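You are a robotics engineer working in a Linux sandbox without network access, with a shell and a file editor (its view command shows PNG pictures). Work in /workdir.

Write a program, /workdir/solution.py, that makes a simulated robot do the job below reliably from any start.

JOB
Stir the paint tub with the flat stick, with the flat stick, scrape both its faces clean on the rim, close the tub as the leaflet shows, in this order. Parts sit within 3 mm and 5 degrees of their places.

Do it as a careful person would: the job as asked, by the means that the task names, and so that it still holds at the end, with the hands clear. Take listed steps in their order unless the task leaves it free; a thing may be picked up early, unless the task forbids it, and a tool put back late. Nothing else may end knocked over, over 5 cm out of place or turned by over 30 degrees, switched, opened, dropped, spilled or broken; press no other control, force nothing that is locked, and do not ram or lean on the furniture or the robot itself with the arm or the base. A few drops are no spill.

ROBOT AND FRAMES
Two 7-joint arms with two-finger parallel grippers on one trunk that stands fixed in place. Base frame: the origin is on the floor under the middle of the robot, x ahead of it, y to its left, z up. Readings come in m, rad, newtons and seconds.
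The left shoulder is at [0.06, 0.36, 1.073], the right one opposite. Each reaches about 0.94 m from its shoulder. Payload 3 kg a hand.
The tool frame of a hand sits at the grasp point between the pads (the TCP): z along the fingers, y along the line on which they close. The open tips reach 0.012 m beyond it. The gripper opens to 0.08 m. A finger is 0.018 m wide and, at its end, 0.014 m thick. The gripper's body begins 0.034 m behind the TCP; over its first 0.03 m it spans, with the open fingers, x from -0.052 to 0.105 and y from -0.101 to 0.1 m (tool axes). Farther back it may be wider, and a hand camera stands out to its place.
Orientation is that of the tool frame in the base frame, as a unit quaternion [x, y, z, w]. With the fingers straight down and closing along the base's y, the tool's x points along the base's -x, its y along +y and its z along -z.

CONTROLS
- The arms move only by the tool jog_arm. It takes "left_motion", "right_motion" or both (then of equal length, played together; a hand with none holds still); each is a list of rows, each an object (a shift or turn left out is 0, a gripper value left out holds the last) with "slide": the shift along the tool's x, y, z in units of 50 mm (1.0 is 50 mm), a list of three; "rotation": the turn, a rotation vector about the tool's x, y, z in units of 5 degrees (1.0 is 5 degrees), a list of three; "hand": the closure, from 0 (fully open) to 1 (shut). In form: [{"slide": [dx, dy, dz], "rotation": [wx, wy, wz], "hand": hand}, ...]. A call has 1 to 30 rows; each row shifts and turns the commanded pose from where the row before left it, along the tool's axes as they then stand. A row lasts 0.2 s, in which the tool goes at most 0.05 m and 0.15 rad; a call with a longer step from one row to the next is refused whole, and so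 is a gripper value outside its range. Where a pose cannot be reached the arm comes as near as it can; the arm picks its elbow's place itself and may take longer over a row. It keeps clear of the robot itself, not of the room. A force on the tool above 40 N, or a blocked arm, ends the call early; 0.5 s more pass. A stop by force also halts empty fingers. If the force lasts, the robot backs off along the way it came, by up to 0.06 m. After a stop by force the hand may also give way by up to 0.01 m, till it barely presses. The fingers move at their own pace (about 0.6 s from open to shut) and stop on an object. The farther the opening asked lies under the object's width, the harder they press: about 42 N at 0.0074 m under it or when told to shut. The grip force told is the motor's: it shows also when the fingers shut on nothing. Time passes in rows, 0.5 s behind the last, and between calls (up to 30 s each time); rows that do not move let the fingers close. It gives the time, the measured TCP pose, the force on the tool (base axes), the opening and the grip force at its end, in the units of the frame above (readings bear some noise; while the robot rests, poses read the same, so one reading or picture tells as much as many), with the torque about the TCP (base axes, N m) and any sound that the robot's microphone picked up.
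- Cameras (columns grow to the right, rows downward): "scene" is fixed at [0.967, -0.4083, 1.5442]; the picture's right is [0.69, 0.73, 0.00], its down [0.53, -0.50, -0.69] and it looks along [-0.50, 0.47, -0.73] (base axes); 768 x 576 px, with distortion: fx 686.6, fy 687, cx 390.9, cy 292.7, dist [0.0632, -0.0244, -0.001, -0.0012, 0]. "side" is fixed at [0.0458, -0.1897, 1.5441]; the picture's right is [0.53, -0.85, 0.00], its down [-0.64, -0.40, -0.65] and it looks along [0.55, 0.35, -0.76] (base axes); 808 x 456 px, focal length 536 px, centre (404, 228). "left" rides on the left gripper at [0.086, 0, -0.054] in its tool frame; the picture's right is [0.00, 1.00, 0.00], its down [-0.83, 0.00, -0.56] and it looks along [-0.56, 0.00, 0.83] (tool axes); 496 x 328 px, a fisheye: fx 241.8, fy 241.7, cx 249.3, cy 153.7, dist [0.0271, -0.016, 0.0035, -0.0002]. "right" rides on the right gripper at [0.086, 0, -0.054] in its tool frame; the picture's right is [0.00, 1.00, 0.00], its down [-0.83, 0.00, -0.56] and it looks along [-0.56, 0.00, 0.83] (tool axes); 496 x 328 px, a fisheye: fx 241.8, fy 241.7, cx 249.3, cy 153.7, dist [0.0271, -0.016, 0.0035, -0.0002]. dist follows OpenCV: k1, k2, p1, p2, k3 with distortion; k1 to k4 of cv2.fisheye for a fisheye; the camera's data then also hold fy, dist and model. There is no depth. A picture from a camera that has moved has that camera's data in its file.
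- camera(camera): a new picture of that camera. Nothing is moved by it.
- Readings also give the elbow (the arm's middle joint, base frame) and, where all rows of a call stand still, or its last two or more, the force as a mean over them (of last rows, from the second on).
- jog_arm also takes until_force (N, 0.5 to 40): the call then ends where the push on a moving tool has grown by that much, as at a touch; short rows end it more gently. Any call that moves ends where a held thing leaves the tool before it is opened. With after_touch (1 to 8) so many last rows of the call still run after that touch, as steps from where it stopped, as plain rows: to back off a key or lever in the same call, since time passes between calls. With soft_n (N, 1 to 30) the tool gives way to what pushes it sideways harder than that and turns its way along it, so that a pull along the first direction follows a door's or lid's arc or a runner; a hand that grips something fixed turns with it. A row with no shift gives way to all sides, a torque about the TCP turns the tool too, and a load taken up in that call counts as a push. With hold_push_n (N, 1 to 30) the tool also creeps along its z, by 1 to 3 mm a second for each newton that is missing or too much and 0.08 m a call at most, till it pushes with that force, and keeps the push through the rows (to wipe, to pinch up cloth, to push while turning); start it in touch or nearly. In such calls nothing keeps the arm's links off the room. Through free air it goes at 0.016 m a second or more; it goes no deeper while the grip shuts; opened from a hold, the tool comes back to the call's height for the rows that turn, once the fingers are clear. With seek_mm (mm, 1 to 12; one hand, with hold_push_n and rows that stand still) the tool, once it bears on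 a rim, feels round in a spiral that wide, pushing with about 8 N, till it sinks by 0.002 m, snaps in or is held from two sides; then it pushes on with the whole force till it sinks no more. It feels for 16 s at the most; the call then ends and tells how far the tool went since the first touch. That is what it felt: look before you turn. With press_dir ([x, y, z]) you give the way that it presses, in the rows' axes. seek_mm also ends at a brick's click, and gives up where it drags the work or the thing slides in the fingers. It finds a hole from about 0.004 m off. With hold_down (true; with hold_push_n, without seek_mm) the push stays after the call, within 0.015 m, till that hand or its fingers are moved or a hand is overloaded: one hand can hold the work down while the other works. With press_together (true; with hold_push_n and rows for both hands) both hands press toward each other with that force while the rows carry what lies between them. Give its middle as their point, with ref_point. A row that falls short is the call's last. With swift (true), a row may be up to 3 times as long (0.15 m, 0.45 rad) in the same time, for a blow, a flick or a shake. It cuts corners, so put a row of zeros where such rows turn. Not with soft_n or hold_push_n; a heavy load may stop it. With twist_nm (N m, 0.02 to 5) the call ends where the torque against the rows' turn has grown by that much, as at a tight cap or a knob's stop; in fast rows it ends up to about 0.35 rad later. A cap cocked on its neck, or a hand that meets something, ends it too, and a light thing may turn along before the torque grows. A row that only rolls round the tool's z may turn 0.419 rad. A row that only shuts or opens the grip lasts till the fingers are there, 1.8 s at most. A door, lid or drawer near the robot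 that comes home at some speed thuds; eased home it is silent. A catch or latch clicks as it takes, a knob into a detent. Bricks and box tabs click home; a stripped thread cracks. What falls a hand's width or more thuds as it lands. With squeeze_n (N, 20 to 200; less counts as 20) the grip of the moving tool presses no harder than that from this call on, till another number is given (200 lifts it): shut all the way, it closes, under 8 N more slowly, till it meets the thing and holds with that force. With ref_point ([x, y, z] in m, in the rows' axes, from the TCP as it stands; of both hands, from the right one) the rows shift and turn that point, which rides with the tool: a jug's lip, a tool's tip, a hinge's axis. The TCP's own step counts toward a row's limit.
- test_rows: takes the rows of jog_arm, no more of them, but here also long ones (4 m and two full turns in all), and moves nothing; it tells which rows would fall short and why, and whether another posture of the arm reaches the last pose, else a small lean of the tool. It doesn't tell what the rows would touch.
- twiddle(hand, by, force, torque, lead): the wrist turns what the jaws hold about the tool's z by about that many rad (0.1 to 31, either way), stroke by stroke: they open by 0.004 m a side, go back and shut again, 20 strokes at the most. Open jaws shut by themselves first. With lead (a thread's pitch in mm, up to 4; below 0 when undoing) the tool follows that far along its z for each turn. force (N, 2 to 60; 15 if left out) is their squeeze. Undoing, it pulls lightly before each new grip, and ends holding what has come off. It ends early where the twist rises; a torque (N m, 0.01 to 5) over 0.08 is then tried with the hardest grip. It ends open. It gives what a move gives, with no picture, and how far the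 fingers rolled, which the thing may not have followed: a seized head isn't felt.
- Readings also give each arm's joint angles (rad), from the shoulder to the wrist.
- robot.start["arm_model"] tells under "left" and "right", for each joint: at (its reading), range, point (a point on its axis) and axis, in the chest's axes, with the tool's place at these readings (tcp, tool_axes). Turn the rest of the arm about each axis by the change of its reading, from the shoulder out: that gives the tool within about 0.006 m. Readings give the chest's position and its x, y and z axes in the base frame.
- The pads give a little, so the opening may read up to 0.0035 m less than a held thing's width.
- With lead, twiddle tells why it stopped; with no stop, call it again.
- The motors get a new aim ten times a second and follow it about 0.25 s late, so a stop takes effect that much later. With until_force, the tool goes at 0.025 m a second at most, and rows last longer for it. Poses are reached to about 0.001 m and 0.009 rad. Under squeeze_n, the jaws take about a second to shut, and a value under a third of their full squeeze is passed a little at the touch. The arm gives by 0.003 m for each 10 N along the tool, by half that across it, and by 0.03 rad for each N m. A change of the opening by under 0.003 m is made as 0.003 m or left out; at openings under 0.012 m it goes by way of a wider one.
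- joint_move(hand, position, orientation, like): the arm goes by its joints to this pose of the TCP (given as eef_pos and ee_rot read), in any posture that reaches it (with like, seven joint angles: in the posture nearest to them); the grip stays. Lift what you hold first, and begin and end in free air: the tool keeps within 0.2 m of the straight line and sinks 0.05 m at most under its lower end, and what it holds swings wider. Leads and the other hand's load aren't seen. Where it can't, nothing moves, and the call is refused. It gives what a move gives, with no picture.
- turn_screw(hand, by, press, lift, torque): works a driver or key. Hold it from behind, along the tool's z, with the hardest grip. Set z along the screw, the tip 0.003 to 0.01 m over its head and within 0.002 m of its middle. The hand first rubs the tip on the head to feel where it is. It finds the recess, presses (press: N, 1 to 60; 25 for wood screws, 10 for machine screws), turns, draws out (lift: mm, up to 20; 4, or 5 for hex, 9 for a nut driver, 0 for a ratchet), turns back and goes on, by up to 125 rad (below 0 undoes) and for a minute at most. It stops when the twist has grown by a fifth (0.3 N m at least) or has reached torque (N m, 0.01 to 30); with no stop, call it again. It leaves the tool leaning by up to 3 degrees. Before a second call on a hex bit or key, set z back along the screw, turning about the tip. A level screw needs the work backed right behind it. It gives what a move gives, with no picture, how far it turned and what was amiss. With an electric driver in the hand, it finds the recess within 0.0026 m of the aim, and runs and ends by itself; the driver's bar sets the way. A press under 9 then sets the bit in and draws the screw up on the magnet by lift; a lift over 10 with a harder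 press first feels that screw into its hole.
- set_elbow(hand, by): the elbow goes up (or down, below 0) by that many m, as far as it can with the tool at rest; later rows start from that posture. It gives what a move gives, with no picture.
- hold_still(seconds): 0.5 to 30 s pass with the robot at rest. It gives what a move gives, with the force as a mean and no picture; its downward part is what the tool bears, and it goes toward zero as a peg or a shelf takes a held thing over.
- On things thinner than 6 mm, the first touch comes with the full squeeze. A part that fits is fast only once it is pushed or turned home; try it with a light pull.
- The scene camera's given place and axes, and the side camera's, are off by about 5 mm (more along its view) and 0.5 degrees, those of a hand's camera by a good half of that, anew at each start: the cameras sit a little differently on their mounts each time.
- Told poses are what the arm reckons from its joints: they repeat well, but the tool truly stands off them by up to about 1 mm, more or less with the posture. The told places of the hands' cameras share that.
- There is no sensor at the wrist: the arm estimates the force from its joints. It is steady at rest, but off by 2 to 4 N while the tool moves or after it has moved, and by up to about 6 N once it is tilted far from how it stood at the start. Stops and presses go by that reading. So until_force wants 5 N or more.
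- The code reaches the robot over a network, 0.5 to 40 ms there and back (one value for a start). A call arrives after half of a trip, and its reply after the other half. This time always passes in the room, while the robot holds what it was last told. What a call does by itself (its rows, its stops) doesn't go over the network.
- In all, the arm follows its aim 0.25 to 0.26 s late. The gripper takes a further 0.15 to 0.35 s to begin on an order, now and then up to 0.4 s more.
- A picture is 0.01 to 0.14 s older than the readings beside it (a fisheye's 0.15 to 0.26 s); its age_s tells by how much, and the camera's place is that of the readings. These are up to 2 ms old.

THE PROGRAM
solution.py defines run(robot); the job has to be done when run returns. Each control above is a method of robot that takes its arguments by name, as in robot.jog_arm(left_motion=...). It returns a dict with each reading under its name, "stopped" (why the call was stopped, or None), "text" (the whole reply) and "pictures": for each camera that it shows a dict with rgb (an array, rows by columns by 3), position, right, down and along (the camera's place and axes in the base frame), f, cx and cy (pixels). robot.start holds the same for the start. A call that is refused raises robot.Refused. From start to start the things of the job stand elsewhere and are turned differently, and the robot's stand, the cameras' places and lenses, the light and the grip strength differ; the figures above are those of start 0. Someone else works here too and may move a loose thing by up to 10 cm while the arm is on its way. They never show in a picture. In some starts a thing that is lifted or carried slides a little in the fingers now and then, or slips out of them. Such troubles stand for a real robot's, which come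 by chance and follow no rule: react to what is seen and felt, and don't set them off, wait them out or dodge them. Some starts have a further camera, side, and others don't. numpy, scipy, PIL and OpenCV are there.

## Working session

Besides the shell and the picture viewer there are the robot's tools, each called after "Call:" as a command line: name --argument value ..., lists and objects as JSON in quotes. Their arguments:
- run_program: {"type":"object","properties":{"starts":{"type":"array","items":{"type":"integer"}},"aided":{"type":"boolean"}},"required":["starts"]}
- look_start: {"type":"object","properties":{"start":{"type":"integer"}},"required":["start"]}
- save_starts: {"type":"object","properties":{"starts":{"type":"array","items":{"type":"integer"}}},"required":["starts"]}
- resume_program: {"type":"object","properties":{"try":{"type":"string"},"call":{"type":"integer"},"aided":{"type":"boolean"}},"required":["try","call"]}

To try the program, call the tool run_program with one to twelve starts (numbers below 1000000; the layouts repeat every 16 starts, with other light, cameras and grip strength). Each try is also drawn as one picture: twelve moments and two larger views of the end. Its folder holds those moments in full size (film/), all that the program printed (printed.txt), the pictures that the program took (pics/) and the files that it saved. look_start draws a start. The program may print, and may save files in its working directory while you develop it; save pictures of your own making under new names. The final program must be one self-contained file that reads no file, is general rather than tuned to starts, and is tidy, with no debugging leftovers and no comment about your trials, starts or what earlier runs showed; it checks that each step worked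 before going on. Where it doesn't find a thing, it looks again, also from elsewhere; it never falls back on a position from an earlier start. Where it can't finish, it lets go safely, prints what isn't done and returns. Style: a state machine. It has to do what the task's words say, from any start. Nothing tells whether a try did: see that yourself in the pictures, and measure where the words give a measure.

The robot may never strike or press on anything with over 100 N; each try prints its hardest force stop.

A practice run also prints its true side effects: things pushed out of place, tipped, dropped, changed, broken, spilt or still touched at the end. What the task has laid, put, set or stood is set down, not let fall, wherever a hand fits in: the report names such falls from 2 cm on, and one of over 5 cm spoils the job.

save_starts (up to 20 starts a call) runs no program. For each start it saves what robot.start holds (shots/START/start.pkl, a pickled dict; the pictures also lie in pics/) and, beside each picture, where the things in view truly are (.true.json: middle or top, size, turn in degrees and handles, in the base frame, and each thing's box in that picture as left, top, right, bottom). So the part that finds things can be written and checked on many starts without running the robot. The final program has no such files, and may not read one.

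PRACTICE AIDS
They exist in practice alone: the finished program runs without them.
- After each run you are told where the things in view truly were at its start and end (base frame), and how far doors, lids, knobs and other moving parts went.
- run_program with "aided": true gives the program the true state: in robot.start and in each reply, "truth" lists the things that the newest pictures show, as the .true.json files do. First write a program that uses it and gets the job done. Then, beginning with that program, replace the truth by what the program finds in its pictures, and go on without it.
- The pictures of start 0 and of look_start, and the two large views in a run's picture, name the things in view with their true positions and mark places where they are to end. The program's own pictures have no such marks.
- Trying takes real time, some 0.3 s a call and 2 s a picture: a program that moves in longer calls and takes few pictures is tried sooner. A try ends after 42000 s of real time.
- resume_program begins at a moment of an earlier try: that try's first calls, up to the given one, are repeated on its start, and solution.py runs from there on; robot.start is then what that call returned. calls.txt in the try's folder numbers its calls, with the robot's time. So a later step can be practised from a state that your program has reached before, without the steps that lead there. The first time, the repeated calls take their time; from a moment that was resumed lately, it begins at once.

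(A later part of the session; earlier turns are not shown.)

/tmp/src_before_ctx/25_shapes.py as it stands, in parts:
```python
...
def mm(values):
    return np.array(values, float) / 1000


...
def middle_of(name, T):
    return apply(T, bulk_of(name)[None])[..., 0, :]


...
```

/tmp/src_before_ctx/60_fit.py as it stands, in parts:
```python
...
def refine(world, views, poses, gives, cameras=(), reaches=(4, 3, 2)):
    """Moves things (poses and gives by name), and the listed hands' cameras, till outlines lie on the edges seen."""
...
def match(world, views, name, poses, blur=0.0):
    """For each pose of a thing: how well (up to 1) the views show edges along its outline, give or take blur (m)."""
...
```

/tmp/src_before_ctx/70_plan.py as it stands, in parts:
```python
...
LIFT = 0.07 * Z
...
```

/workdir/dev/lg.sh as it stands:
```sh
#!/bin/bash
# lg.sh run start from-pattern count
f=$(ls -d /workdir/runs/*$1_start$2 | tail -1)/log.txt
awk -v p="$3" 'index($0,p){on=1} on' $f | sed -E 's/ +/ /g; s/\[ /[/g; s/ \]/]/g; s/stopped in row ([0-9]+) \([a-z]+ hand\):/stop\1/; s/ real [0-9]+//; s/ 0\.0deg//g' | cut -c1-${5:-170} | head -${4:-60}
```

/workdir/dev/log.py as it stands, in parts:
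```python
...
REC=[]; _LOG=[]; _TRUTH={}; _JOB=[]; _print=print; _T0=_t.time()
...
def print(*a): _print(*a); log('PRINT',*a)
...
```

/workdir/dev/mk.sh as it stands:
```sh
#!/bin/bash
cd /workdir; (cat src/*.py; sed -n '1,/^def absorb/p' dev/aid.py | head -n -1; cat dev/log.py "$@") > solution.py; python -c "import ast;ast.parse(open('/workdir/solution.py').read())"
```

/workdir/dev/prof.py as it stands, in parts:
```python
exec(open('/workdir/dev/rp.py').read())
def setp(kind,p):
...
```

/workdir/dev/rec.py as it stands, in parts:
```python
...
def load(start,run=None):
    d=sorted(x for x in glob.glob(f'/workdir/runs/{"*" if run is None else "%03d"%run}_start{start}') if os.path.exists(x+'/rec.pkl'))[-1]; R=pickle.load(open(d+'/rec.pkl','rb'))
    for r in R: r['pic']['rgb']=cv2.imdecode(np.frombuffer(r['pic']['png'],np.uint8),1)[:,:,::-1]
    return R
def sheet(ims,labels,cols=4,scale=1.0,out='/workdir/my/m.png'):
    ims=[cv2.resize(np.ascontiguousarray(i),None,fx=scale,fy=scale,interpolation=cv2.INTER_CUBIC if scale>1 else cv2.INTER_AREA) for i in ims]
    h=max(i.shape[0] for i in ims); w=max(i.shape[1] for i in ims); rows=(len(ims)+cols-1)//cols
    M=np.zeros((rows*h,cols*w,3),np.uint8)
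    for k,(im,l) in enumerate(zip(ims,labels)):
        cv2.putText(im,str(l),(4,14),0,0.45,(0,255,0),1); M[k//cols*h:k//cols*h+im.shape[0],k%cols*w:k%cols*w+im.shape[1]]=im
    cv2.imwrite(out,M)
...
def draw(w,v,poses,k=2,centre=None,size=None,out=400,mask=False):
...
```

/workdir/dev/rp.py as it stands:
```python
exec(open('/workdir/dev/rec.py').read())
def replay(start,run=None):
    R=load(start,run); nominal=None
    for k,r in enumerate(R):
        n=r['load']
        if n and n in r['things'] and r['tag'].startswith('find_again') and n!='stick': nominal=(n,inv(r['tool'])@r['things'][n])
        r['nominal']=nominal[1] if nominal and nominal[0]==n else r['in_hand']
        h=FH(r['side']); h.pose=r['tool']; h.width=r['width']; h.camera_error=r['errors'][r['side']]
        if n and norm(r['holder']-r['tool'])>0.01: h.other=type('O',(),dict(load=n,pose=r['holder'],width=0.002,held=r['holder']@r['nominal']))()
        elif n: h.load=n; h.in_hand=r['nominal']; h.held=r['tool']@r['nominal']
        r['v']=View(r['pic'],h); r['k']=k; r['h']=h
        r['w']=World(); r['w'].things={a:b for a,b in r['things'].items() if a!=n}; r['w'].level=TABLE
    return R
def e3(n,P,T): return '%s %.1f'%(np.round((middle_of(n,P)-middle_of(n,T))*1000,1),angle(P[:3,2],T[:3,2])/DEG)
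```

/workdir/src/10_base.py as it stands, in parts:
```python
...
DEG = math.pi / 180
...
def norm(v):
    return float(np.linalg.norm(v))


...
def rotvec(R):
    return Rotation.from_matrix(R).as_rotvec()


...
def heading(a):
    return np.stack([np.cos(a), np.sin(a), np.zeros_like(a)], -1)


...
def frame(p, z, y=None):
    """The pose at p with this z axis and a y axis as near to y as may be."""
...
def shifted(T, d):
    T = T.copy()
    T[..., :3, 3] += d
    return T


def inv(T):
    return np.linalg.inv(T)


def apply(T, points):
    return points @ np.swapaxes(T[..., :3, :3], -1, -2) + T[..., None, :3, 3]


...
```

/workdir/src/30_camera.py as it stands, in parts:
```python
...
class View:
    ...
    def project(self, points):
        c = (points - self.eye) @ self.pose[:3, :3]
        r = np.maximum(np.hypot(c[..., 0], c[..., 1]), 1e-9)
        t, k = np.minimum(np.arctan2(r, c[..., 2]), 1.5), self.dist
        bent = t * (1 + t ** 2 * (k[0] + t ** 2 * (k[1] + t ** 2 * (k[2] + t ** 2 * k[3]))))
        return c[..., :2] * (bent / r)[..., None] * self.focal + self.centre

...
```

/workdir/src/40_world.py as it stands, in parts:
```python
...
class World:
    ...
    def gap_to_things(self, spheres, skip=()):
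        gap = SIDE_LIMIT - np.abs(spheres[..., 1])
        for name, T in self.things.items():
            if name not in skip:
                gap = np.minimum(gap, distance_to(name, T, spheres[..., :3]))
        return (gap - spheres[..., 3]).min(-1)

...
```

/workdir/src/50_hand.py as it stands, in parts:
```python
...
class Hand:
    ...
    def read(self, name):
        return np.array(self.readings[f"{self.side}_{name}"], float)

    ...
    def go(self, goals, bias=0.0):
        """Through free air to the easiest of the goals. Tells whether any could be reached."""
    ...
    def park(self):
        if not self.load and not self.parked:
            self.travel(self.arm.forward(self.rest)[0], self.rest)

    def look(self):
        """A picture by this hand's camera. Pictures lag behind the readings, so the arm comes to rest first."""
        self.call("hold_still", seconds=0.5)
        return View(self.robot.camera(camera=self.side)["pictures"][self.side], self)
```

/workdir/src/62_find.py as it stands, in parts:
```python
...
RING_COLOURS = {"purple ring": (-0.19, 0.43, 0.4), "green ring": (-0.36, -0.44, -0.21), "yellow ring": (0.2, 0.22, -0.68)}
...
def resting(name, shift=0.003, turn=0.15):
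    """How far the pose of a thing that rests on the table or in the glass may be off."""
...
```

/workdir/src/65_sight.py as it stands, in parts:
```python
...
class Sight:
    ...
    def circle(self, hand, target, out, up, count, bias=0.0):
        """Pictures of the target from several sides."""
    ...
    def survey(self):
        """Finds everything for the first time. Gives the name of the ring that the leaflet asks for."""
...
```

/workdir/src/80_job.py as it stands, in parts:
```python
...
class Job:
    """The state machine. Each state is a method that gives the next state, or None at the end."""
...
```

Call:
run_program --starts '[48,51]' --aided true

```text
start 48: the program ran to its end; ended at 664 s after 443 calls; force stops 0; side effects: tub tipped; picture: runs/023_start48/film.png
truly, at the start (base frame, m): flat stick middle [0.682, 0.089, 0.849], turned -80.0 degrees; paint tub middle [0.56, 0.018, 0.786], turned 0.0 degrees; purple ring middle [0.409, 0.037, 0.746], turned 7.0 degrees; sieve middle [0.513, 0.142, 0.755], turned -89.0 degrees; tub lid middle [0.416, -0.095, 0.76], turned 171.0 degrees; spout middle [0.774, -0.024, 0.76], turned -125.0 degrees; spout cap middle [0.708, -0.084, 0.748], turned 80.0 degrees; leaflet middle [0.516, 0.347, 0.873], turned -9.0 degrees; drip glass middle [0.685, 0.072, 0.79], turned 10.0 degrees
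truly, at the end (base frame, m): flat stick middle [0.686, 0.089, 0.846], turned -96.0 degrees; paint tub middle [0.558, 0.021, 0.804], turned 53.0 degrees; purple ring middle [0.527, 0.051, 0.827], turned 72.0 degrees; sieve middle [0.516, 0.06, 0.836], turned -11.0 degrees; tub lid middle [0.525, 0.052, 0.83], turned -127.0 degrees; spout middle [0.503, 0.072, 0.847], turned -51.0 degrees; spout cap middle [0.426, 0.167, 0.748], turned 159.0 degrees
Trying again: no clear way for the right arm.
Trying again: no clear way for the right arm.
Trying again: no clear way for the right arm.
Trying again: no clear way for the right arm.
Trying again: no clear way for the right arm.
Trying again: no clear way for the right arm.
Trying again: the cap is not where it was.
Trying again: the cap does not go home from this grasp.
Trying again: no place to lay the cap down.
Trying again: no place to lay the cap down.
Trying again: no place to lay the cap down.
Trying again: no place to lay the cap down.
Trying again: no place to lay the cap down.
Not done: fit the cap

start 51: the program ran to its end; ended at 586 s after 391 calls; force stops 0; side effects: none; picture: runs/023_start51/film.png
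truly, at the start (base frame, m): flat stick middle [0.681, 0.022, 0.849], turned -122.0 degrees; paint tub middle [0.51, 0.018, 0.786], turned 0.0 degrees; purple ring middle [0.617, 0.128, 0.746], turned 34.0 degrees; sieve middle [0.808, 0.065, 0.755], turned -97.0 degrees; tub lid middle [0.342, -0.081, 0.76], turned 127.0 degrees; spout middle [0.543, -0.126, 0.76], turned 156.0 degrees; spout cap middle [0.729, -0.057, 0.748], turned -135.0 degrees; leaflet middle [0.458, 0.345, 0.873], turned -5.0 degrees; yellow ring middle [0.325, 0.133, 0.746], turned 0.0 degrees
truly, at the end (base frame, m): flat stick middle [0.681, 0.023, 0.845], turned -120.0 degrees; paint tub middle [0.51, 0.019, 0.786], turned -1.0 degrees; purple ring middle [0.511, 0.018, 0.836], turned 52.0 degrees; sieve middle [0.51, 0.019, 0.852], turned -101.0 degrees; tub lid middle [0.51, 0.019, 0.839], turned 118.0 degrees; spout middle [0.51, 0.019, 0.873], turned -29.0 degrees; spout cap middle [0.51, 0.019, 0.894], turned 71.0 degrees
Trying again: no clear way for the left arm.
The paint is stirred, the stick is scraped and the tub is closed.
```

```bash
cd /workdir; dev/lg.sh 023 48 "> take_part ['spout']" 60 170; grep -B5 -A3 -m2 "no clear way" runs/023_start48/log.txt | sed -E 's/ +/ /g' | cut -c1-170;  grep -B5 -A3 "no clear way" runs/023_start51/log.txt | sed -E 's/ +/ /g' | cut -c1-170
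```

```text
> take_part ['spout'] t 435.1
 fit #70-71 spout 0.57 [0.7888 -0.0041 0.7605] err [-0.4 -0.6 0.5] 2.6deg
 take right cost 1.13 lean -50 skew 0 roll 0 
 settle #72 spout 0.67 moved [-1.5 2.3 0.] 2.3deg err [-2. 1.7 0.5] 0.3deg
 settle #73 spout 0.75 moved [0.9 -0.5 0.] 0.1deg err [-1.1 1.2 0.5] 0.2deg
 width 0.0406 grip 30.4
> fit_part ['spout'] t 457.2
 settle #74 spout 0.50 moved [-0.7 -0.2 -0.2] err [14.5 5.6 0.3] 109.3deg
 fit #74 spout 0.50 [0.7869 -0.0015 0.8304] err [14.7 5.8 0.4] 109.3deg
 held #74 was 0.44 err [15.1 5.8 0.5] 109.3deg 
 settle #75 spout 0.46 moved [-0. -0.2 0.7] err [-0.5 -1. 0.3] 0.2deg
 fit #75 spout 0.62 [0.5635 0.016 0.9177] err [0.5 -1. 0.2] 0.2deg
 held #75 was 0.44 err [-0.5 -0.8 -0.4] 0.2deg 
 settle #75 lid 0.55 moved [-1.2 -0.6 0.] err [0.8 -2.6 -0.5]
 settle #76 spout 0.46 moved [0.7 -0.1 0.1] err [0.8 -1.5 -1.] 0.3deg
 fit #76 spout 0.48 [0.5619 0.0164 0.8666] err [0.9 -1.5 -0.9] 0.3deg
 held #76 was 0.35 err [0.1 -1.4 -1.1] 0.3deg 
 settle #76 lid 0.62 moved [0.4 1.3 0.] err [1.4 -0.4 -0.5]
 settle #77 spout 0.47 moved [0.7 -0. 0.1] err [0.3 -1.2 -1.2] 0.3deg
 fit #77 spout 0.50 [0.5624 0.0177 0.8663] err [0.4 -1.2 -1.2] 0.3deg
 held #77 was 0.38 err [-0.4 -1.2 -1.3] 0.3deg 
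 settle #77 lid 0.57 moved [-0.2 -0.4 0.] err [1.2 -0.8 -0.5]
 r t 473.8 [0.5612 0.0176 0.8609] F [1. -3.8 0.1] w 0.0406 stop9 the force on the to 
 r t 479.4 [0.5609 0.0174 0.8596] F [-4.3 -6.1 17.4] w 0.0406 ['heard: snap']
> leave_part ['spout'] t 480.4
 settle #78 spout 0.62 moved [1.2 0.7 0.] 0.3deg err [1.4 -0.2 -0.5] 0.3deg
> review ['cap'] t 483.0
 fit #79-81 tub 0.53 [0.5616 0.0168 0.746] err [0.6 -1.2 -0.]
 fit #79-81 glass 0.43 [0.6881 0.0718 0.74] err [3.1 -0.2 0.]
> take_part ['cap'] t 492.6
 fit #82-83 cap 0.41 [0.7097 -0.0754 0.7484] err [47. 10.4 0.4] 157.5deg
 hollowness 0.006
 hollowness 0.510
 take left cost 2.13 lean 90 skew 0 roll 0 
 settle #84 cap 0.02 moved [0. 0. 0.] err [47. 10.4 0.4] 22.6deg
PRINT Trying again: the cap is not where it was.
> recover ['cap'] t 514.9
> review ['cap'] t 521.7
 fit #85-87 tub 0.49 [0.5602 0.0184 0.746] err [-0.8 0.4 -0.]
 fit #85-87 glass 0.46 [0.687 0.0717 0.74] err [2. -0.3 0.]
 fit #85-90 cap 0.64 [0.6541 -0.0921 0.7484] err [2.1 -1.3 0.4] 88.7deg
> take_part ['cap'] t 541.8
 fit #91-92 cap 0.74 [0.6699 -0.1022 0.7484] err [0. -0.8 0.4] 91.2deg
 hollowness 0.340
 hollowness 0.052
 take right cost 2.23 lean -90 skew 0 roll 0 staged
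 settle #93 cap 0.85 moved [1.2 0.5 0.] 1.2deg err [1.2 -0.4 0.4] 90.1deg
 settle #94 cap 0.82 moved [0.1 0.6 0.] 0.1deg err [1.3 0.2 0.4] 90.0deg
 width 0.016 grip 31.4
> lay_part ['cap'] t 569.6
 settle #95 cap 0.64 moved [0.3 0.6 -0.] err [0.8 0.2 -0.3] 90.1deg
 fit #95 cap 0.66 [0.6708 -0.1001 0.8177] err [1.1 0.5 -0.3] 90.1deg
 held #95 was 0.50 err [0.5 -0.4 -0.3] 90.1deg 
 r t 579.9 [0.388 -0.0271 0.7532] F [-0.2 -0.6 0.1] w 0.016 stop14 the force on the t 
> review ['cap'] t 582.5
 fit #96-98 tub 0.54 [0.561 0.0167 0.746] err [-0. -1.3 -0.]
 fit #96-98 glass 0.43 [0.688 0.0723 0.74] err [3. 0.3 0.]
> take_part ['cap'] t 591.2
 fit #99-100 cap 0.64 [0.3821 -0.0278 0.7484] err [1.1 -0.5 0.4] 90.9deg
 hollowness 0.073
 stick grip [ -0.7 0. 172. ] lean 0.6 NO VIEW
 fit #23 stick 0.79 [0.563 0.018 0.8864] err [ 0.8 -0.9 -0.6] 0.2deg
 stick grip [ 1.3 0. 172. ] lean 0.6 
 wet_share 0.360
 stick grip [ 1.3 0. 172. ] lean 0.6 NO VIEW
PRINT Trying again: no clear way for the right arm.
> recover ['scrape the stick'] t 193.3 real 467
PRINT Trying again: no clear way for the right arm.
> recover ['scrape the stick'] t 194.9 real 470
PRINT Trying again: no clear way for the right arm.
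> recover ['scrape the stick'] t 196.5 real 473
 width 0.0287 grip 25.8
> fit_part ['sieve'] t 371.5 real 856
 settle #60 sieve 0.25 moved [ 0. -0.1 0.5] 0.0deg err [-0.2 -3.9 0.9] 0.4deg
 fit #60 sieve 0.45 [0.8113 0.061 0.8103] err [ 1.4 -4. 1.3] 0.4deg
 held #60 was 0.18 err [-0.2 -3.8 0.4] 0.4deg CHANGED [-0.5 1.6 -0.8] 0deg
PRINT Trying again: no clear way for the left arm.
> recover ['sieve'] t 371.5 real 858
> fit_part ['sieve'] t 374.8 real 863
 settle #61 sieve 0.50 moved [0.2 0.1 0.2] 0.0deg err [ 1.6 -3.4 0.8] 0.3deg
```

View /workdir/runs/023_start48/film.png

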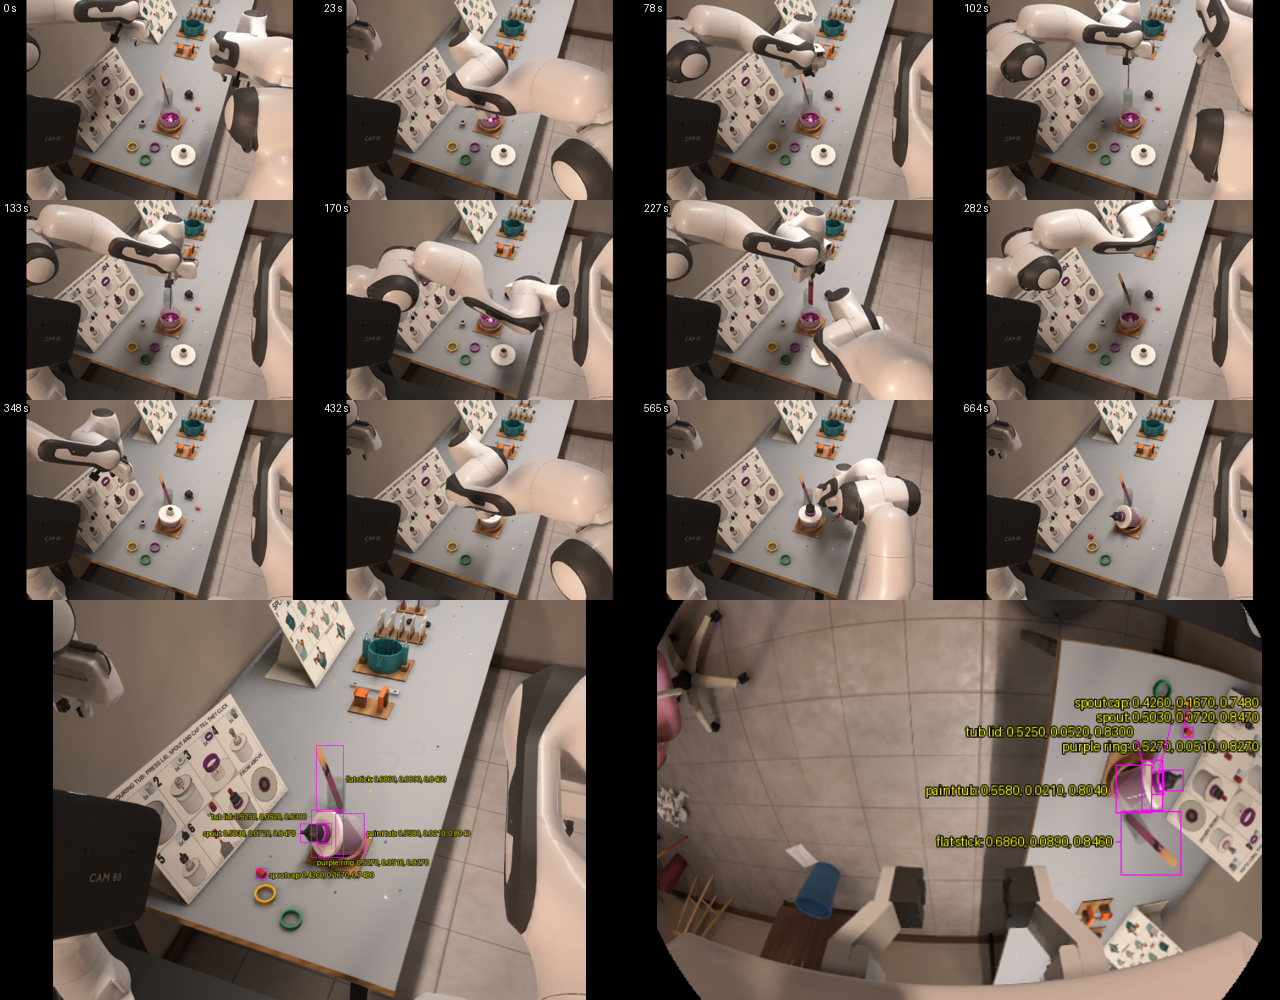

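```bash
cd /workdir; grep -n "" runs/023_start48/log.txt | tail -48 | sed -E 's/ +/ /g; s/stopped in row ([0-9]+) \([a-z]+ hand\):/stop\1/; s/ 0\.0deg//g' | cut -c1-230; tail -42 runs/023_start48/calls.txt | tr '\n' ';'
```

```text
212: width 0.0158 grip 31.0
213:> fit_part ['cap'] t 619.2 real 1002
214: settle #103 cap 0.59 moved [-0.3 -0.3 0.2] err [2.9 1.8 0. ] 89.1deg
215: fit #103 cap 0.60 [ 0.4022 -0.0151 0.8211] err [3.2 1.7 2.1] 89.1deg
216: held #103 was 0.47 err [ 3.2 2. -0.1] 89.1deg 
217: settle #104 cap 0.38 moved [ 0.1 0.1 -0. ] err [ 0.5 -0. -2.6] 1.0deg
218: fit #104 cap 0.56 [0.5613 0.0167 0.9545] err [ 0.3 -0.3 -1. ] 1.0deg
219: held #104 was 0.37 err [ 0.4 -0.1 -2.6] 1.0deg 
220: settle #104 spout 0.78 moved [-0.4 3.5 0. ] err [-0.2 2.6 -0.5]
221: settle #105 cap 0.50 moved [0.1 0.3 0.5] err [ 0.2 -0. -2.1] 1.1deg
222: fit #105 cap 0.47 [0.5602 0.0206 0.9067] err [ 0.2 -0.4 -0.8] 1.1deg
223: held #105 was 0.40 err [ 0.2 -0.3 -2.6] 1.1deg 
224: settle #105 spout 0.39 moved [ 0.2 -0.6 0. ] err [-0. 2. -0.5]
225: l t 633.6 [0.5591 0.0261 0.898 ] F [-0.4 -1.2 1.7] w 0.0158 stop10 the force on the to 
226:PRINT Trying again: the cap does not go home from this grasp.
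227:> recover ['cap'] t 645.2 real 1058
228:> lay_part ['cap'] t 647.6 real 1065
229: settle #106 cap 0.37 moved [0.3 0.3 0.4] err [ 1.1 0.7 -2.2] 2.1deg
230: fit #106 cap 0.53 [0.561 0.0194 0.902 ] err [ 1. 0.5 -0.5] 2.1deg
231: held #106 was 0.44 err [ 0.9 0.4 -2.7] 2.1deg 
232:PRINT Trying again: no place to lay the cap down.
233:> recover ['cap'] t 647.6 real 1066
234:> lay_part ['cap'] t 648.5 real 1068
235: settle #107 cap 0.42 moved [0.3 0.3 0.5] err [ 0.1 0.6 -2.3] 2.1deg
236: fit #107 cap 0.47 [0.5609 0.0192 0.9006] err [-0.2 0.3 -1.9] 2.1deg
237: held #107 was 0.46 err [-0.1 0.3 -2.7] 2.1deg 
238:PRINT Trying again: no place to lay the cap down.
239:> recover ['cap'] t 648.5 real 1069
240:> lay_part ['cap'] t 649.3 real 1071
241: settle #108 cap 0.40 moved [0.3 0.3 0.4] err [ 0.1 0.6 -2.3] 2.1deg
242: fit #108 cap 0.45 [0.5609 0.0193 0.9004] err [-0.2 0.3 -2.1] 2.1deg
243: held #108 was 0.44 err [-0.1 0.3 -2.7] 2.1deg 
244:PRINT Trying again: no place to lay the cap down.
245:> recover ['cap'] t 649.3 real 1072
246:> lay_part ['cap'] t 650.2 real 1074
247: settle #109 cap 0.40 moved [0.3 0.3 0.4] err [ 0.1 0.6 -2.3] 2.1deg
248: fit #109 cap 0.45 [0.5607 0.0193 0.9005] err [-0.3 0.3 -2. ] 2.1deg
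249: held #109 was 0.43 err [-0.1 0.3 -2.7] 2.1deg 
250:PRINT Trying again: no place to lay the cap down.
251:> recover ['cap'] t 650.2 real 1075
252:> lay_part ['cap'] t 651.0 real 1077
253: settle #110 cap 0.38 moved [0.3 0.3 0.5] err [ 0.2 0.4 -2.1] 2.1deg
254: fit #110 cap 0.41 [0.5608 0.019 0.9018] err [-0.3 0. -1.7] 2.1deg
255: held #110 was 0.46 err [-0.1 0. -2.6] 2.1deg 
256:PRINT Trying again: no place to lay the cap down.
257:> give_up ['cap'] t 651.0 real 1078
258:PRINT Not done: fit the cap
259: l t 655.7 [0.4495 0.1105 0.8305] F [-1.1 0.4 1.1] w 0.0158 stop4 the force on the too 
402 619.2 s camera;403 621.5 s joint_move;404 623.3 s joint_move;405 625.4 s joint_move;406 626.3 s joint_move;407 626.3 s camera;408 628.0 s jog_arm;409 628.7 s jog_arm;410 629.4 s jog_arm;411 630.2 s jog_arm;412 630.2 s camera;413 631.0 s jog_arm;414 633.6 s jog_arm;415 634.8 s jog_arm;416 635.9 s jog_arm;417 637.0 s jog_arm;418 638.2 s jog_arm;419 639.3 s jog_arm;420 640.4 s jog_arm;421 641.6 s jog_arm;422 642.7 s jog_arm;423 643.8 s jog_arm;424 645.2 s jog_arm;425 647.6 s jog_arm;426 647.6 s camera;427 648.5 s jog_arm;428 648.5 s camera;429 649.3 s jog_arm;430 649.4 s camera;431 650.2 s jog_arm;432 650.2 s camera;433 651.0 s jog_arm;434 651.1 s camera;435 651.9 s jog_arm;436 653.4 s joint_move;437 654.4 s joint_move;438 655.7 s jog_arm;439 657.1 s jog_arm;440 658.7 s jog_arm;441 660.6 s joint_move;442 662.5 s joint_move;443 664.4 s joint_move;
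```

```bash
cd /workdir; cat > /tmp/v.py <<'E'
exec(open('/workdir/dev/rp.py').read())
import sys
s,run=int(sys.argv[1]),int(sys.argv[2]); ks=eval(sys.argv[3]); size=float(sys.argv[4]) if len(sys.argv)>4 else None
R=replay(s,run); ims=[]
for k in ks:
    r=R[k]; P=dict(r['things']); 
    if r['load']: P[r['load']]=r['holder']@r['in_hand']
    c=None
    if size: c=middle_of(r['load'],P[r['load']]) if r['load'] else middle_of(sys.argv[5],P.get(sys.argv[5],r['truth'][sys.argv[5]]))
    ims.append(draw(r['w'],r['v'],P if len(sys.argv)<7 else {},k=1,centre=c,size=size,out=330))
sheet(ims,[f'{k} {R[k]["tag"]}' for k in ks],3 if not size else 4)
E
python /tmp/v.py 48 23 "[101,102,103,104,105,106,107,110]" 0.04 cap; python - <<'E'
import pickle,numpy as np
np.set_printoptions(precision=4,suppress=True)
R=pickle.load(open('/workdir/runs/023_start48/rec.pkl','rb'))
for k in (104,105,106,107,110): print(k,R[k]['tool'][:3,3],R[k]['tool'][:3,2],[ (n,R[k]['truth'][n][:3,3]) for n in('tub','spout','cap')])
E
sed -n 200,212p runs/023_start48/log.txt | cut -c1-150
```

```text
104 [0.5596 0.0235 0.9674] [ 0.1987 -0.7396 -0.643 ] [('tub', array([0.561, 0.018, 0.746])), ('spout', array([0.561 , 0.018 , 0.8475])), ('cap', array([0.5611, 0.0171, 0.9555]))]
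105 [0.5584 0.0273 0.9194] [ 0.1975 -0.7407 -0.6422] [('tub', array([0.561, 0.018, 0.746])), ('spout', array([0.561 , 0.018 , 0.8475])), ('cap', array([0.5601, 0.0211, 0.9075]))]
106 [0.5591 0.0261 0.9143] [ 0.1976 -0.7449 -0.6373] [('tub', array([0.5613, 0.018 , 0.764 ])), ('spout', array([0.5611, 0.0194, 0.8655])), ('cap', array([0.5603, 0.0192, 0.9025]))]
107 [0.5591 0.026  0.9142] [ 0.1989 -0.7455 -0.6362] [('tub', array([0.5613, 0.018 , 0.764 ])), ('spout', array([0.5611, 0.0194, 0.8655])), ('cap', array([0.5613, 0.0192, 0.9025]))]
110 [0.5591 0.0257 0.9153] [ 0.1989 -0.7455 -0.6362] [('tub', array([0.5613, 0.018 , 0.765 ])), ('spout', array([0.5611, 0.0184, 0.8665])), ('cap', array([0.5613, 0.0192, 0.9035]))]
      held #95 was 0.50 err [ 0.5 -0.4 -0.3] 90.1deg 
      r t 579.9 [ 0.388  -0.0271  0.7532] F [-0.2 -0.6  0.1] w 0.016 stopped in row 14 (right hand): the force on the t 
> review ['cap'] t 582.5 real 967
      fit #96-98 tub 0.54 [0.561  0.0167 0.746 ] err [-0.  -1.3 -0. ] 0.0deg
      fit #96-98 glass 0.43 [0.688  0.0723 0.74  ] err [3.  0.3 0. ] 0.0deg
> take_part ['cap'] t 591.2 real 976
      fit #99-100 cap 0.64 [ 0.3821 -0.0278  0.7484] err [ 1.1 -0.5  0.4] 90.9deg
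      hollowness 0.073
      hollowness 0.530
   take left cost 0.66 lean -50 skew 0 roll 0 
      settle #101 cap 0.60 moved [0.5 1.3 0. ] 0.3deg err [1.6 0.8 0.4] 89.4deg
      settle #102 cap 0.72 moved [1.  0.9 0. ] 0.1deg err [2.6 1.7 0.4] 89.4deg
   width 0.0158 grip 31.0
```

View /workdir/my/m.png

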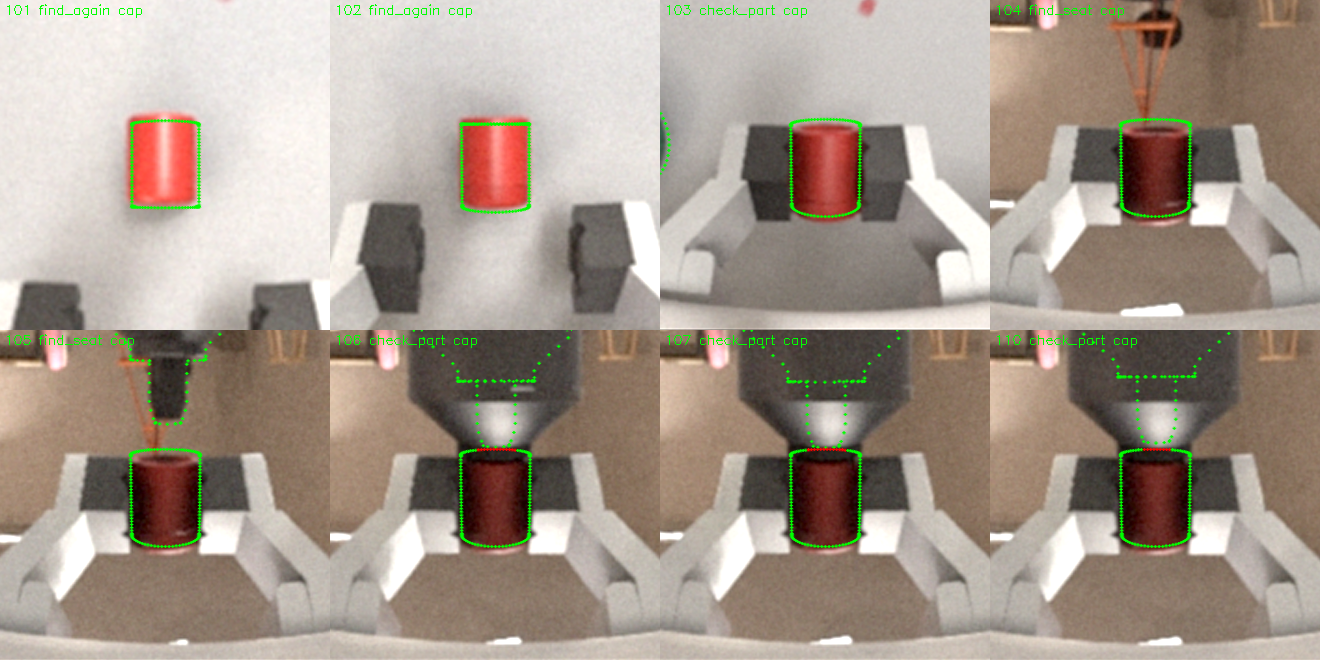

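```bash
cd /workdir; cat > solution.py <<'E'
import numpy as np
from scipy.spatial.transform import Rotation as R
def run(robot):
    r=robot.start
    def show(r,tag):
        t=robot.camera(camera='left').get('truth',[]); d={x['name']:x for x in t}
        print(tag,r['left_eef_pos'],r['left_force'],r['left_moment'],r['stopped'],'HEARD' if 'heard' in r['text'] else '',[d[n]['centre'] for n in d if 'cap' in n or n=='spout'])
    show(r,'start')
    for k in range(16):
        M=R.from_quat(r['left_ee_rot']).as_matrix(); d=M.T@[0,0,-0.0015]
        r=robot.jog_arm(left_motion=[{'slide':(d/0.05/2).tolist()}]*2); show(r,k)
        if r['stopped']: print(r['text'][:300]); break
E
```

```text
(no output)
```

Call:
resume_program --try "023_start48" --call 414 --aided true

```text
start 48: the program ran to its end; ended at 646 s after 27 calls; force stops 1, the hardest at 42 N; side effects: tub spout is still touched; tub tip is still touched; picture: runs/024_start48/film.png
truly, at the start (base frame, m): flat stick middle [0.682, 0.089, 0.849], turned -80.0 degrees; paint tub middle [0.56, 0.018, 0.786], turned 0.0 degrees; purple ring middle [0.409, 0.037, 0.746], turned 7.0 degrees; sieve middle [0.513, 0.142, 0.755], turned -89.0 degrees; tub lid middle [0.416, -0.095, 0.76], turned 171.0 degrees; spout middle [0.774, -0.024, 0.76], turned -125.0 degrees; spout cap middle [0.708, -0.084, 0.748], turned 80.0 degrees; leaflet middle [0.516, 0.347, 0.873], turned -9.0 degrees; drip glass middle [0.685, 0.072, 0.79], turned 10.0 degrees
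truly, at the end (base frame, m): flat stick middle [0.686, 0.089, 0.846], turned -96.0 degrees; paint tub middle [0.561, 0.019, 0.786], turned 0.0 degrees; purple ring middle [0.561, 0.018, 0.836], turned 20.0 degrees; sieve middle [0.562, 0.019, 0.852], turned -98.0 degrees; tub lid middle [0.561, 0.019, 0.839], turned 180.0 degrees; spout middle [0.561, 0.019, 0.873], turned -106.0 degrees; spout cap middle [0.561, 0.019, 0.895], turned -139.0 degrees; drip glass middle [0.685, 0.072, 0.79], turned 10.0 degrees; yellow ring middle [0.375, 0.133, 0.746], turned 0.0 degrees; green ring middle [0.335, 0.053, 0.746], turned 0.0 degrees; leaflet middle [0.516, 0.347, 0.873], turned -9.0 degrees
start [0.559, 0.0261, 0.8979] [-0.4, -1.2, 1.7] [0.45, -0.12, -0.32] stopped in row 10 (left hand): the force on the tool changed by as much as was asked; the commanded pose now lies on the row's line, as far along as the tool got  [[0.561, 0.019, 0.873], [0.561, 0.02, 0.897]]
0 [0.5588, 0.0264, 0.8979] [0.1, -1.9, 4.1] [0.44, -0.14, -0.33] None  [[0.561, 0.019, 0.873], [0.56, 0.02, 0.897]]
1 [0.5592, 0.0259, 0.8975] [0.3, -2.7, 7.6] [0.38, 0.01, -0.27] None  [[0.561, 0.019, 0.873], [0.561, 0.02, 0.896]]
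2 [0.5593, 0.0257, 0.8972] [0.0, -2.4, 9.6] [0.32, 0.07, -0.23] None  [[0.561, 0.019, 0.873], [0.561, 0.019, 0.896]]
3 [0.5593, 0.0257, 0.8969] [-0.9, -1.3, 12.0] [0.29, 0.08, -0.24] None  [[0.561, 0.019, 0.873], [0.561, 0.019, 0.896]]
4 [0.5594, 0.0255, 0.8964] [-1.8, -1.1, 16.5] [0.3, 0.1, -0.24] None  [[0.561, 0.019, 0.873], [0.561, 0.019, 0.896]]
5 [0.5594, 0.0255, 0.8962] [-2.3, -1.0, 19.3] [0.31, 0.12, -0.26] None  [[0.561, 0.019, 0.873], [0.561, 0.019, 0.895]]
6 [0.5594, 0.0255, 0.8961] [-2.8, -0.7, 21.7] [0.29, 0.13, -0.26] None  [[0.561, 0.019, 0.873], [0.561, 0.019, 0.895]]
7 [0.5594, 0.0256, 0.8959] [-4.0, -0.2, 26.4] [0.28, 0.16, -0.26] None  [[0.561, 0.019, 0.873], [0.561, 0.019, 0.895]]
8 [0.5594, 0.0256, 0.8959] [-4.3, -0.1, 28.7] [0.27, 0.16, -0.27] None  [[0.561, 0.019, 0.873], [0.561, 0.019, 0.895]]
9 [0.5593, 0.0258, 0.8959] [-3.9, -1.6, 32.9] [0.25, 0.16, -0.27] None  [[0.561, 0.019, 0.873], [0.561, 0.019, 0.895]]
10 [0.5594, 0.0258, 0.8958] [-5.7, 0.3, 35.8] [0.26, 0.18, -0.27] None  [[0.561, 0.019, 0.873], [0.561, 0.019, 0.895]]
11 [0.5592, 0.0257, 0.8957] [-7.3, 0.8, 40.0] [0.23, 0.11, -0.29] None  [[0.561, 0.018, 0.873], [0.561, 0.019, 0.895]]
12 [0.5596, 0.0259, 0.896] [-1.4, 0.1, 4.2] [0.29, 0.12, -0.38] stopped in row 2 (left hand): the force on the tool passed its limit at 42 N (the readings are from after the stop); the commanded pose is now the measured one  [[0.561, 0.019, 0.873], [0.561, 0.019, 0.895]]
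time_s: 646.4
left_eef_pos: [0.5596, 0.0259, 0.896]
left_ee_rot: [0.553, 0.714, -0.258, 0.343]
left_force: [-1.4, 0.1, 4.2]
left_moment: [0.29, 0.12, -0.38]
left_width: 0.0162
left_grasp_force: 31.1
left_joint angles: [0.195, 0.36, 0.346, 2.194, 1.688, 0.492, -2.368]
left_elbow: [0.2349, 0.297, 1.34
```

```bash
cd /workdir; cat > /tmp/s.py <<'E'
exec(open('/workdir/dev/rp.py').read())
R=replay(48,23)
P0=R[101]['things']['cap']; ax=P0[:3,2]; print('axis',ax,'truth mid',middle_of('cap',R[101]['truth']['cap']))
Tm=middle_of('cap',R[101]['truth']['cap']); T=shifted(P0,Tm-middle_of('cap',P0)); T[2,3]=P0[2,3]
for k in (99,100,101,102):
    v,w=R[k]['v'],R[k]['w']
    out=[]
    for d in (-0.002,0,0.002):
        P=refine(w,[v],{'cap':shifted(T,d*ax)},{'cap':resting('cap',0.001,0.04)},reaches=(5,3,2))['cap']; out.append('%.1f (%.2f)'%((P-T)[:3,3]@ax*1000,match(w,[v],'cap',P[None])[0]))
    print(k,R[k]['side'],'eye-rel',np.round((v.eye-Tm)*1000),'truth',np.round(middle_of('cap',R[k]['truth']['cap'])-Tm,4),out)
for k in (103,104,105):
    r=R[k]; H=r['tool']@r['in_hand']; print(k,'truth-held along axis',(middle_of('cap',r['truth']['cap'])-middle_of('cap',H))@H[:3,2], 'grasp',inv(r['in_hand'])[:3,3])
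print(R[102]['tool'][:3,3]+0.025*R[102]['tool'][:3,2], R[103]['tool'][:3,3]-LIFT)
for s,e in R[103]['errors'].items(): print(s,e[:3,3]*1000,rotvec(e[:3,:3])/DEG)
E
python /tmp/s.py
```

```text
axis [-0.8649 -0.502  -0.    ] truth mid [ 0.3901 -0.0221  0.748 ]
99 right eye-rel [ 91.  49. 123.] truth [0. 0. 0.] ['-1.5 (0.83)', '-1.2 (0.83)', '-1.1 (0.82)']
100 right eye-rel [-87. -56. 124.] truth [0. 0. 0.] ['-0.7 (0.85)', '-0.5 (0.85)', '-0.3 (0.85)']
101 left eye-rel [ -3.  -4. 144.] truth [0. 0. 0.] ['-1.8 (0.60)', '-1.8 (0.60)', '1.8 (0.22)']
102 left eye-rel [ 12.   6. 126.] truth [0. 0. 0.] ['-3.1 (0.72)', '-3.1 (0.72)', '1.7 (0.09)']
103 truth-held along axis 0.0038000882577273803 grasp [0.0069 0.     0.0145]
104 truth-held along axis 0.0026020403736775667 grasp [0.0069 0.     0.0145]
105 truth-held along axis 0.0025947995961174406 grasp [0.0069 0.     0.0145]
[ 0.3884 -0.0234  0.7555] [ 0.3897 -0.0221  0.7557]
left [ 0.3216 -1.565  -3.1685] [-0.3492 -0.0694 -0.0735]
right [-1.5183  0.3516 -4.7761] [-0.2711  0.0073  0.0216]
```

```bash
cd /workdir; cat > /tmp/s.py <<'E'
exec(open('/workdir/dev/rp.py').read())
R=replay(48,23); ims=[]
P0=R[101]['things']['cap']; Tm=middle_of('cap',R[101]['truth']['cap']); T=shifted(P0,Tm-middle_of('cap',P0)); T[2,3]=P0[2,3]
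for k in (101,102,103,104):
    r=R[k]; v,w=r['v'],r['w']
    if k>102:
        H=r['tool']@r['in_hand']; T=shifted(H,middle_of('cap',r['truth']['cap'])-middle_of('cap',H))
    ds=np.arange(-5,3.1,0.5)/1000
    sc=match(w,[v],'cap',np.array([shifted(T,d*T[:3,2]) for d in ds])); print(k,np.round(sc,2))
    ims.append(draw(w,v,{'cap':T},centre=middle_of('cap',T),size=0.02,out=330))
sheet(ims,[101,102,103,104])
print(ds*1000)
E
python /tmp/s.py; python - <<'E'
import json,glob
for f in sorted(glob.glob('/workdir/runs/023_start48/pics/*'))[-3:]: print(f)
E
```

```text
101 [-0.02  0.02  0.13  0.29  0.44  0.54  0.59  0.59  0.53  0.41  0.28  0.21  0.2   0.21  0.22  0.21  0.19]
102 [0.29 0.49 0.65 0.74 0.7  0.58 0.41 0.26 0.13 0.1  0.09 0.11 0.1  0.09 0.09 0.07 0.06]
103 [0.23 0.29 0.42 0.58 0.61 0.56 0.5  0.45 0.44 0.39 0.33 0.28 0.21 0.15 0.13 0.12 0.11]
104 [0.18 0.25 0.25 0.19 0.26 0.33 0.4  0.51 0.5  0.45 0.45 0.52 0.46 0.42 0.39 0.32 0.24]
[-5.  -4.5 -4.  -3.5 -3.  -2.5 -2.  -1.5 -1.  -0.5  0.   0.5  1.   1.5  2.   2.5  3. ]
/workdir/runs/023_start48/pics/477_left.png
/workdir/runs/023_start48/pics/479_left.json
/workdir/runs/023_start48/pics/479_left.png
```

View /workdir/my/m.png

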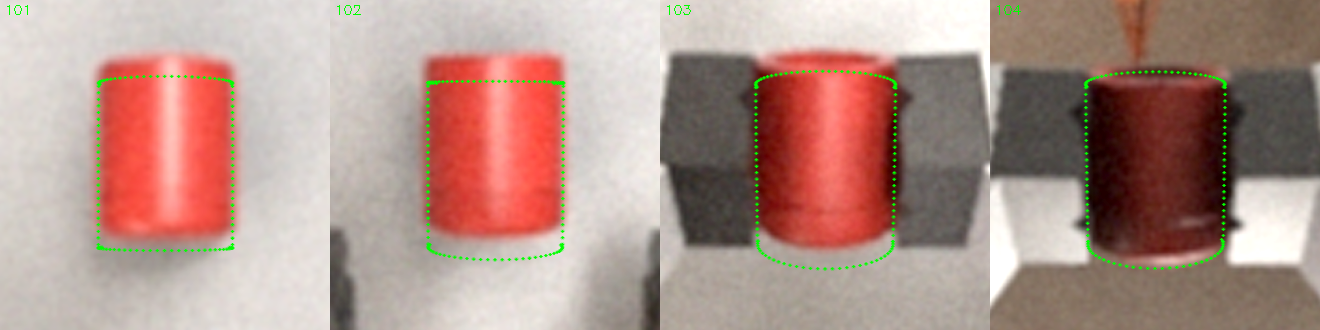

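```bash
cd /workdir; ls shots | tr '\n' ' '; cat > /tmp/s.py <<'E'
exec(open('/workdir/dev/rp.py').read())
ims=[]
for s,run,k in ((48,23,1),(48,23,4),(51,23,1),(51,23,4),(50,20,1),(53,20,4)):
    R=replay(s,run); r=R[k]; v=r['v']; v.hand.camera_error=R[-1]['errors'][r['side']]
    for side in (1,-1):
        c=apply(r['tool'],np.array([[0,side*0.047,0.0]]))[0]; u=v.project(c); sz=0.026/norm(c-v.eye)*242; out=300
        M=np.array([[2*sz/out,0,u[0]-sz],[0,2*sz/out,u[1]-sz]])
        im=cv2.warpAffine(bgr(v),M,(out,out),flags=cv2.INTER_CUBIC|cv2.WARP_INVERSE_MAP)
        for x in (-9,9):
            for y in (40,54):
                for z in (12,-9):
                    q=(v.project(apply(r['tool'],mm([[x,side*y,z]])))[0]-M[:,2])/M[0,0]; cv2.circle(im,(int(q[0]),int(q[1])),2,(0,255,0) if x>0 else (0,0,255),-1)
        ims.append(im)
sheet(ims,range(12),4)
E
python /tmp/s.py
```

```text
0 1 10 11 12 13 14 15 2 3 4 5 6 7 8 9 
```

View /workdir/my/m.png

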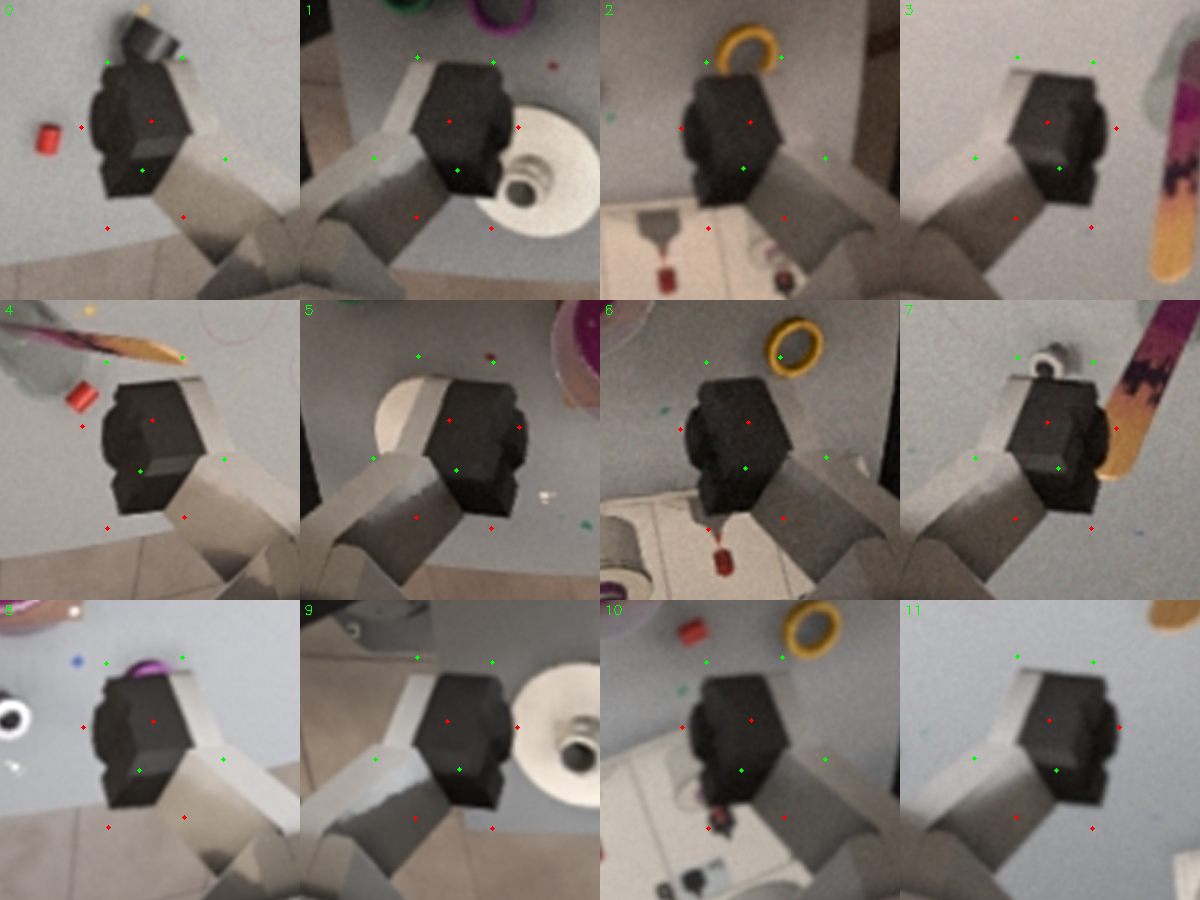

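```bash
cd /workdir; cat > dev/cal.py <<'E'
def _cal(self):
    _JOB[:]=[self]
    for hand in self.hands: hand.park()
    self.sight.survey()
    for hand in self.hands:
        name=min(RING_COLOURS,key=lambda n:-self.world.gap_to_things(np.array([[[*self.world.things[n][:2,3],0.9,0]]]),skip=(n,))[0])
        for yaw in (0,90,180,270):
            if hand.go(np.array([frame(self.world.things[name][:3,3]+0.035*Z,-Z,heading((yaw+d)*DEG)) for d in (-20,0,20)])):
                hand.look(); REC[-1]['tag']='close '+name
Job.run=_cal
E
dev/mk.sh dev/cal.py
```

```text
(no output)
```

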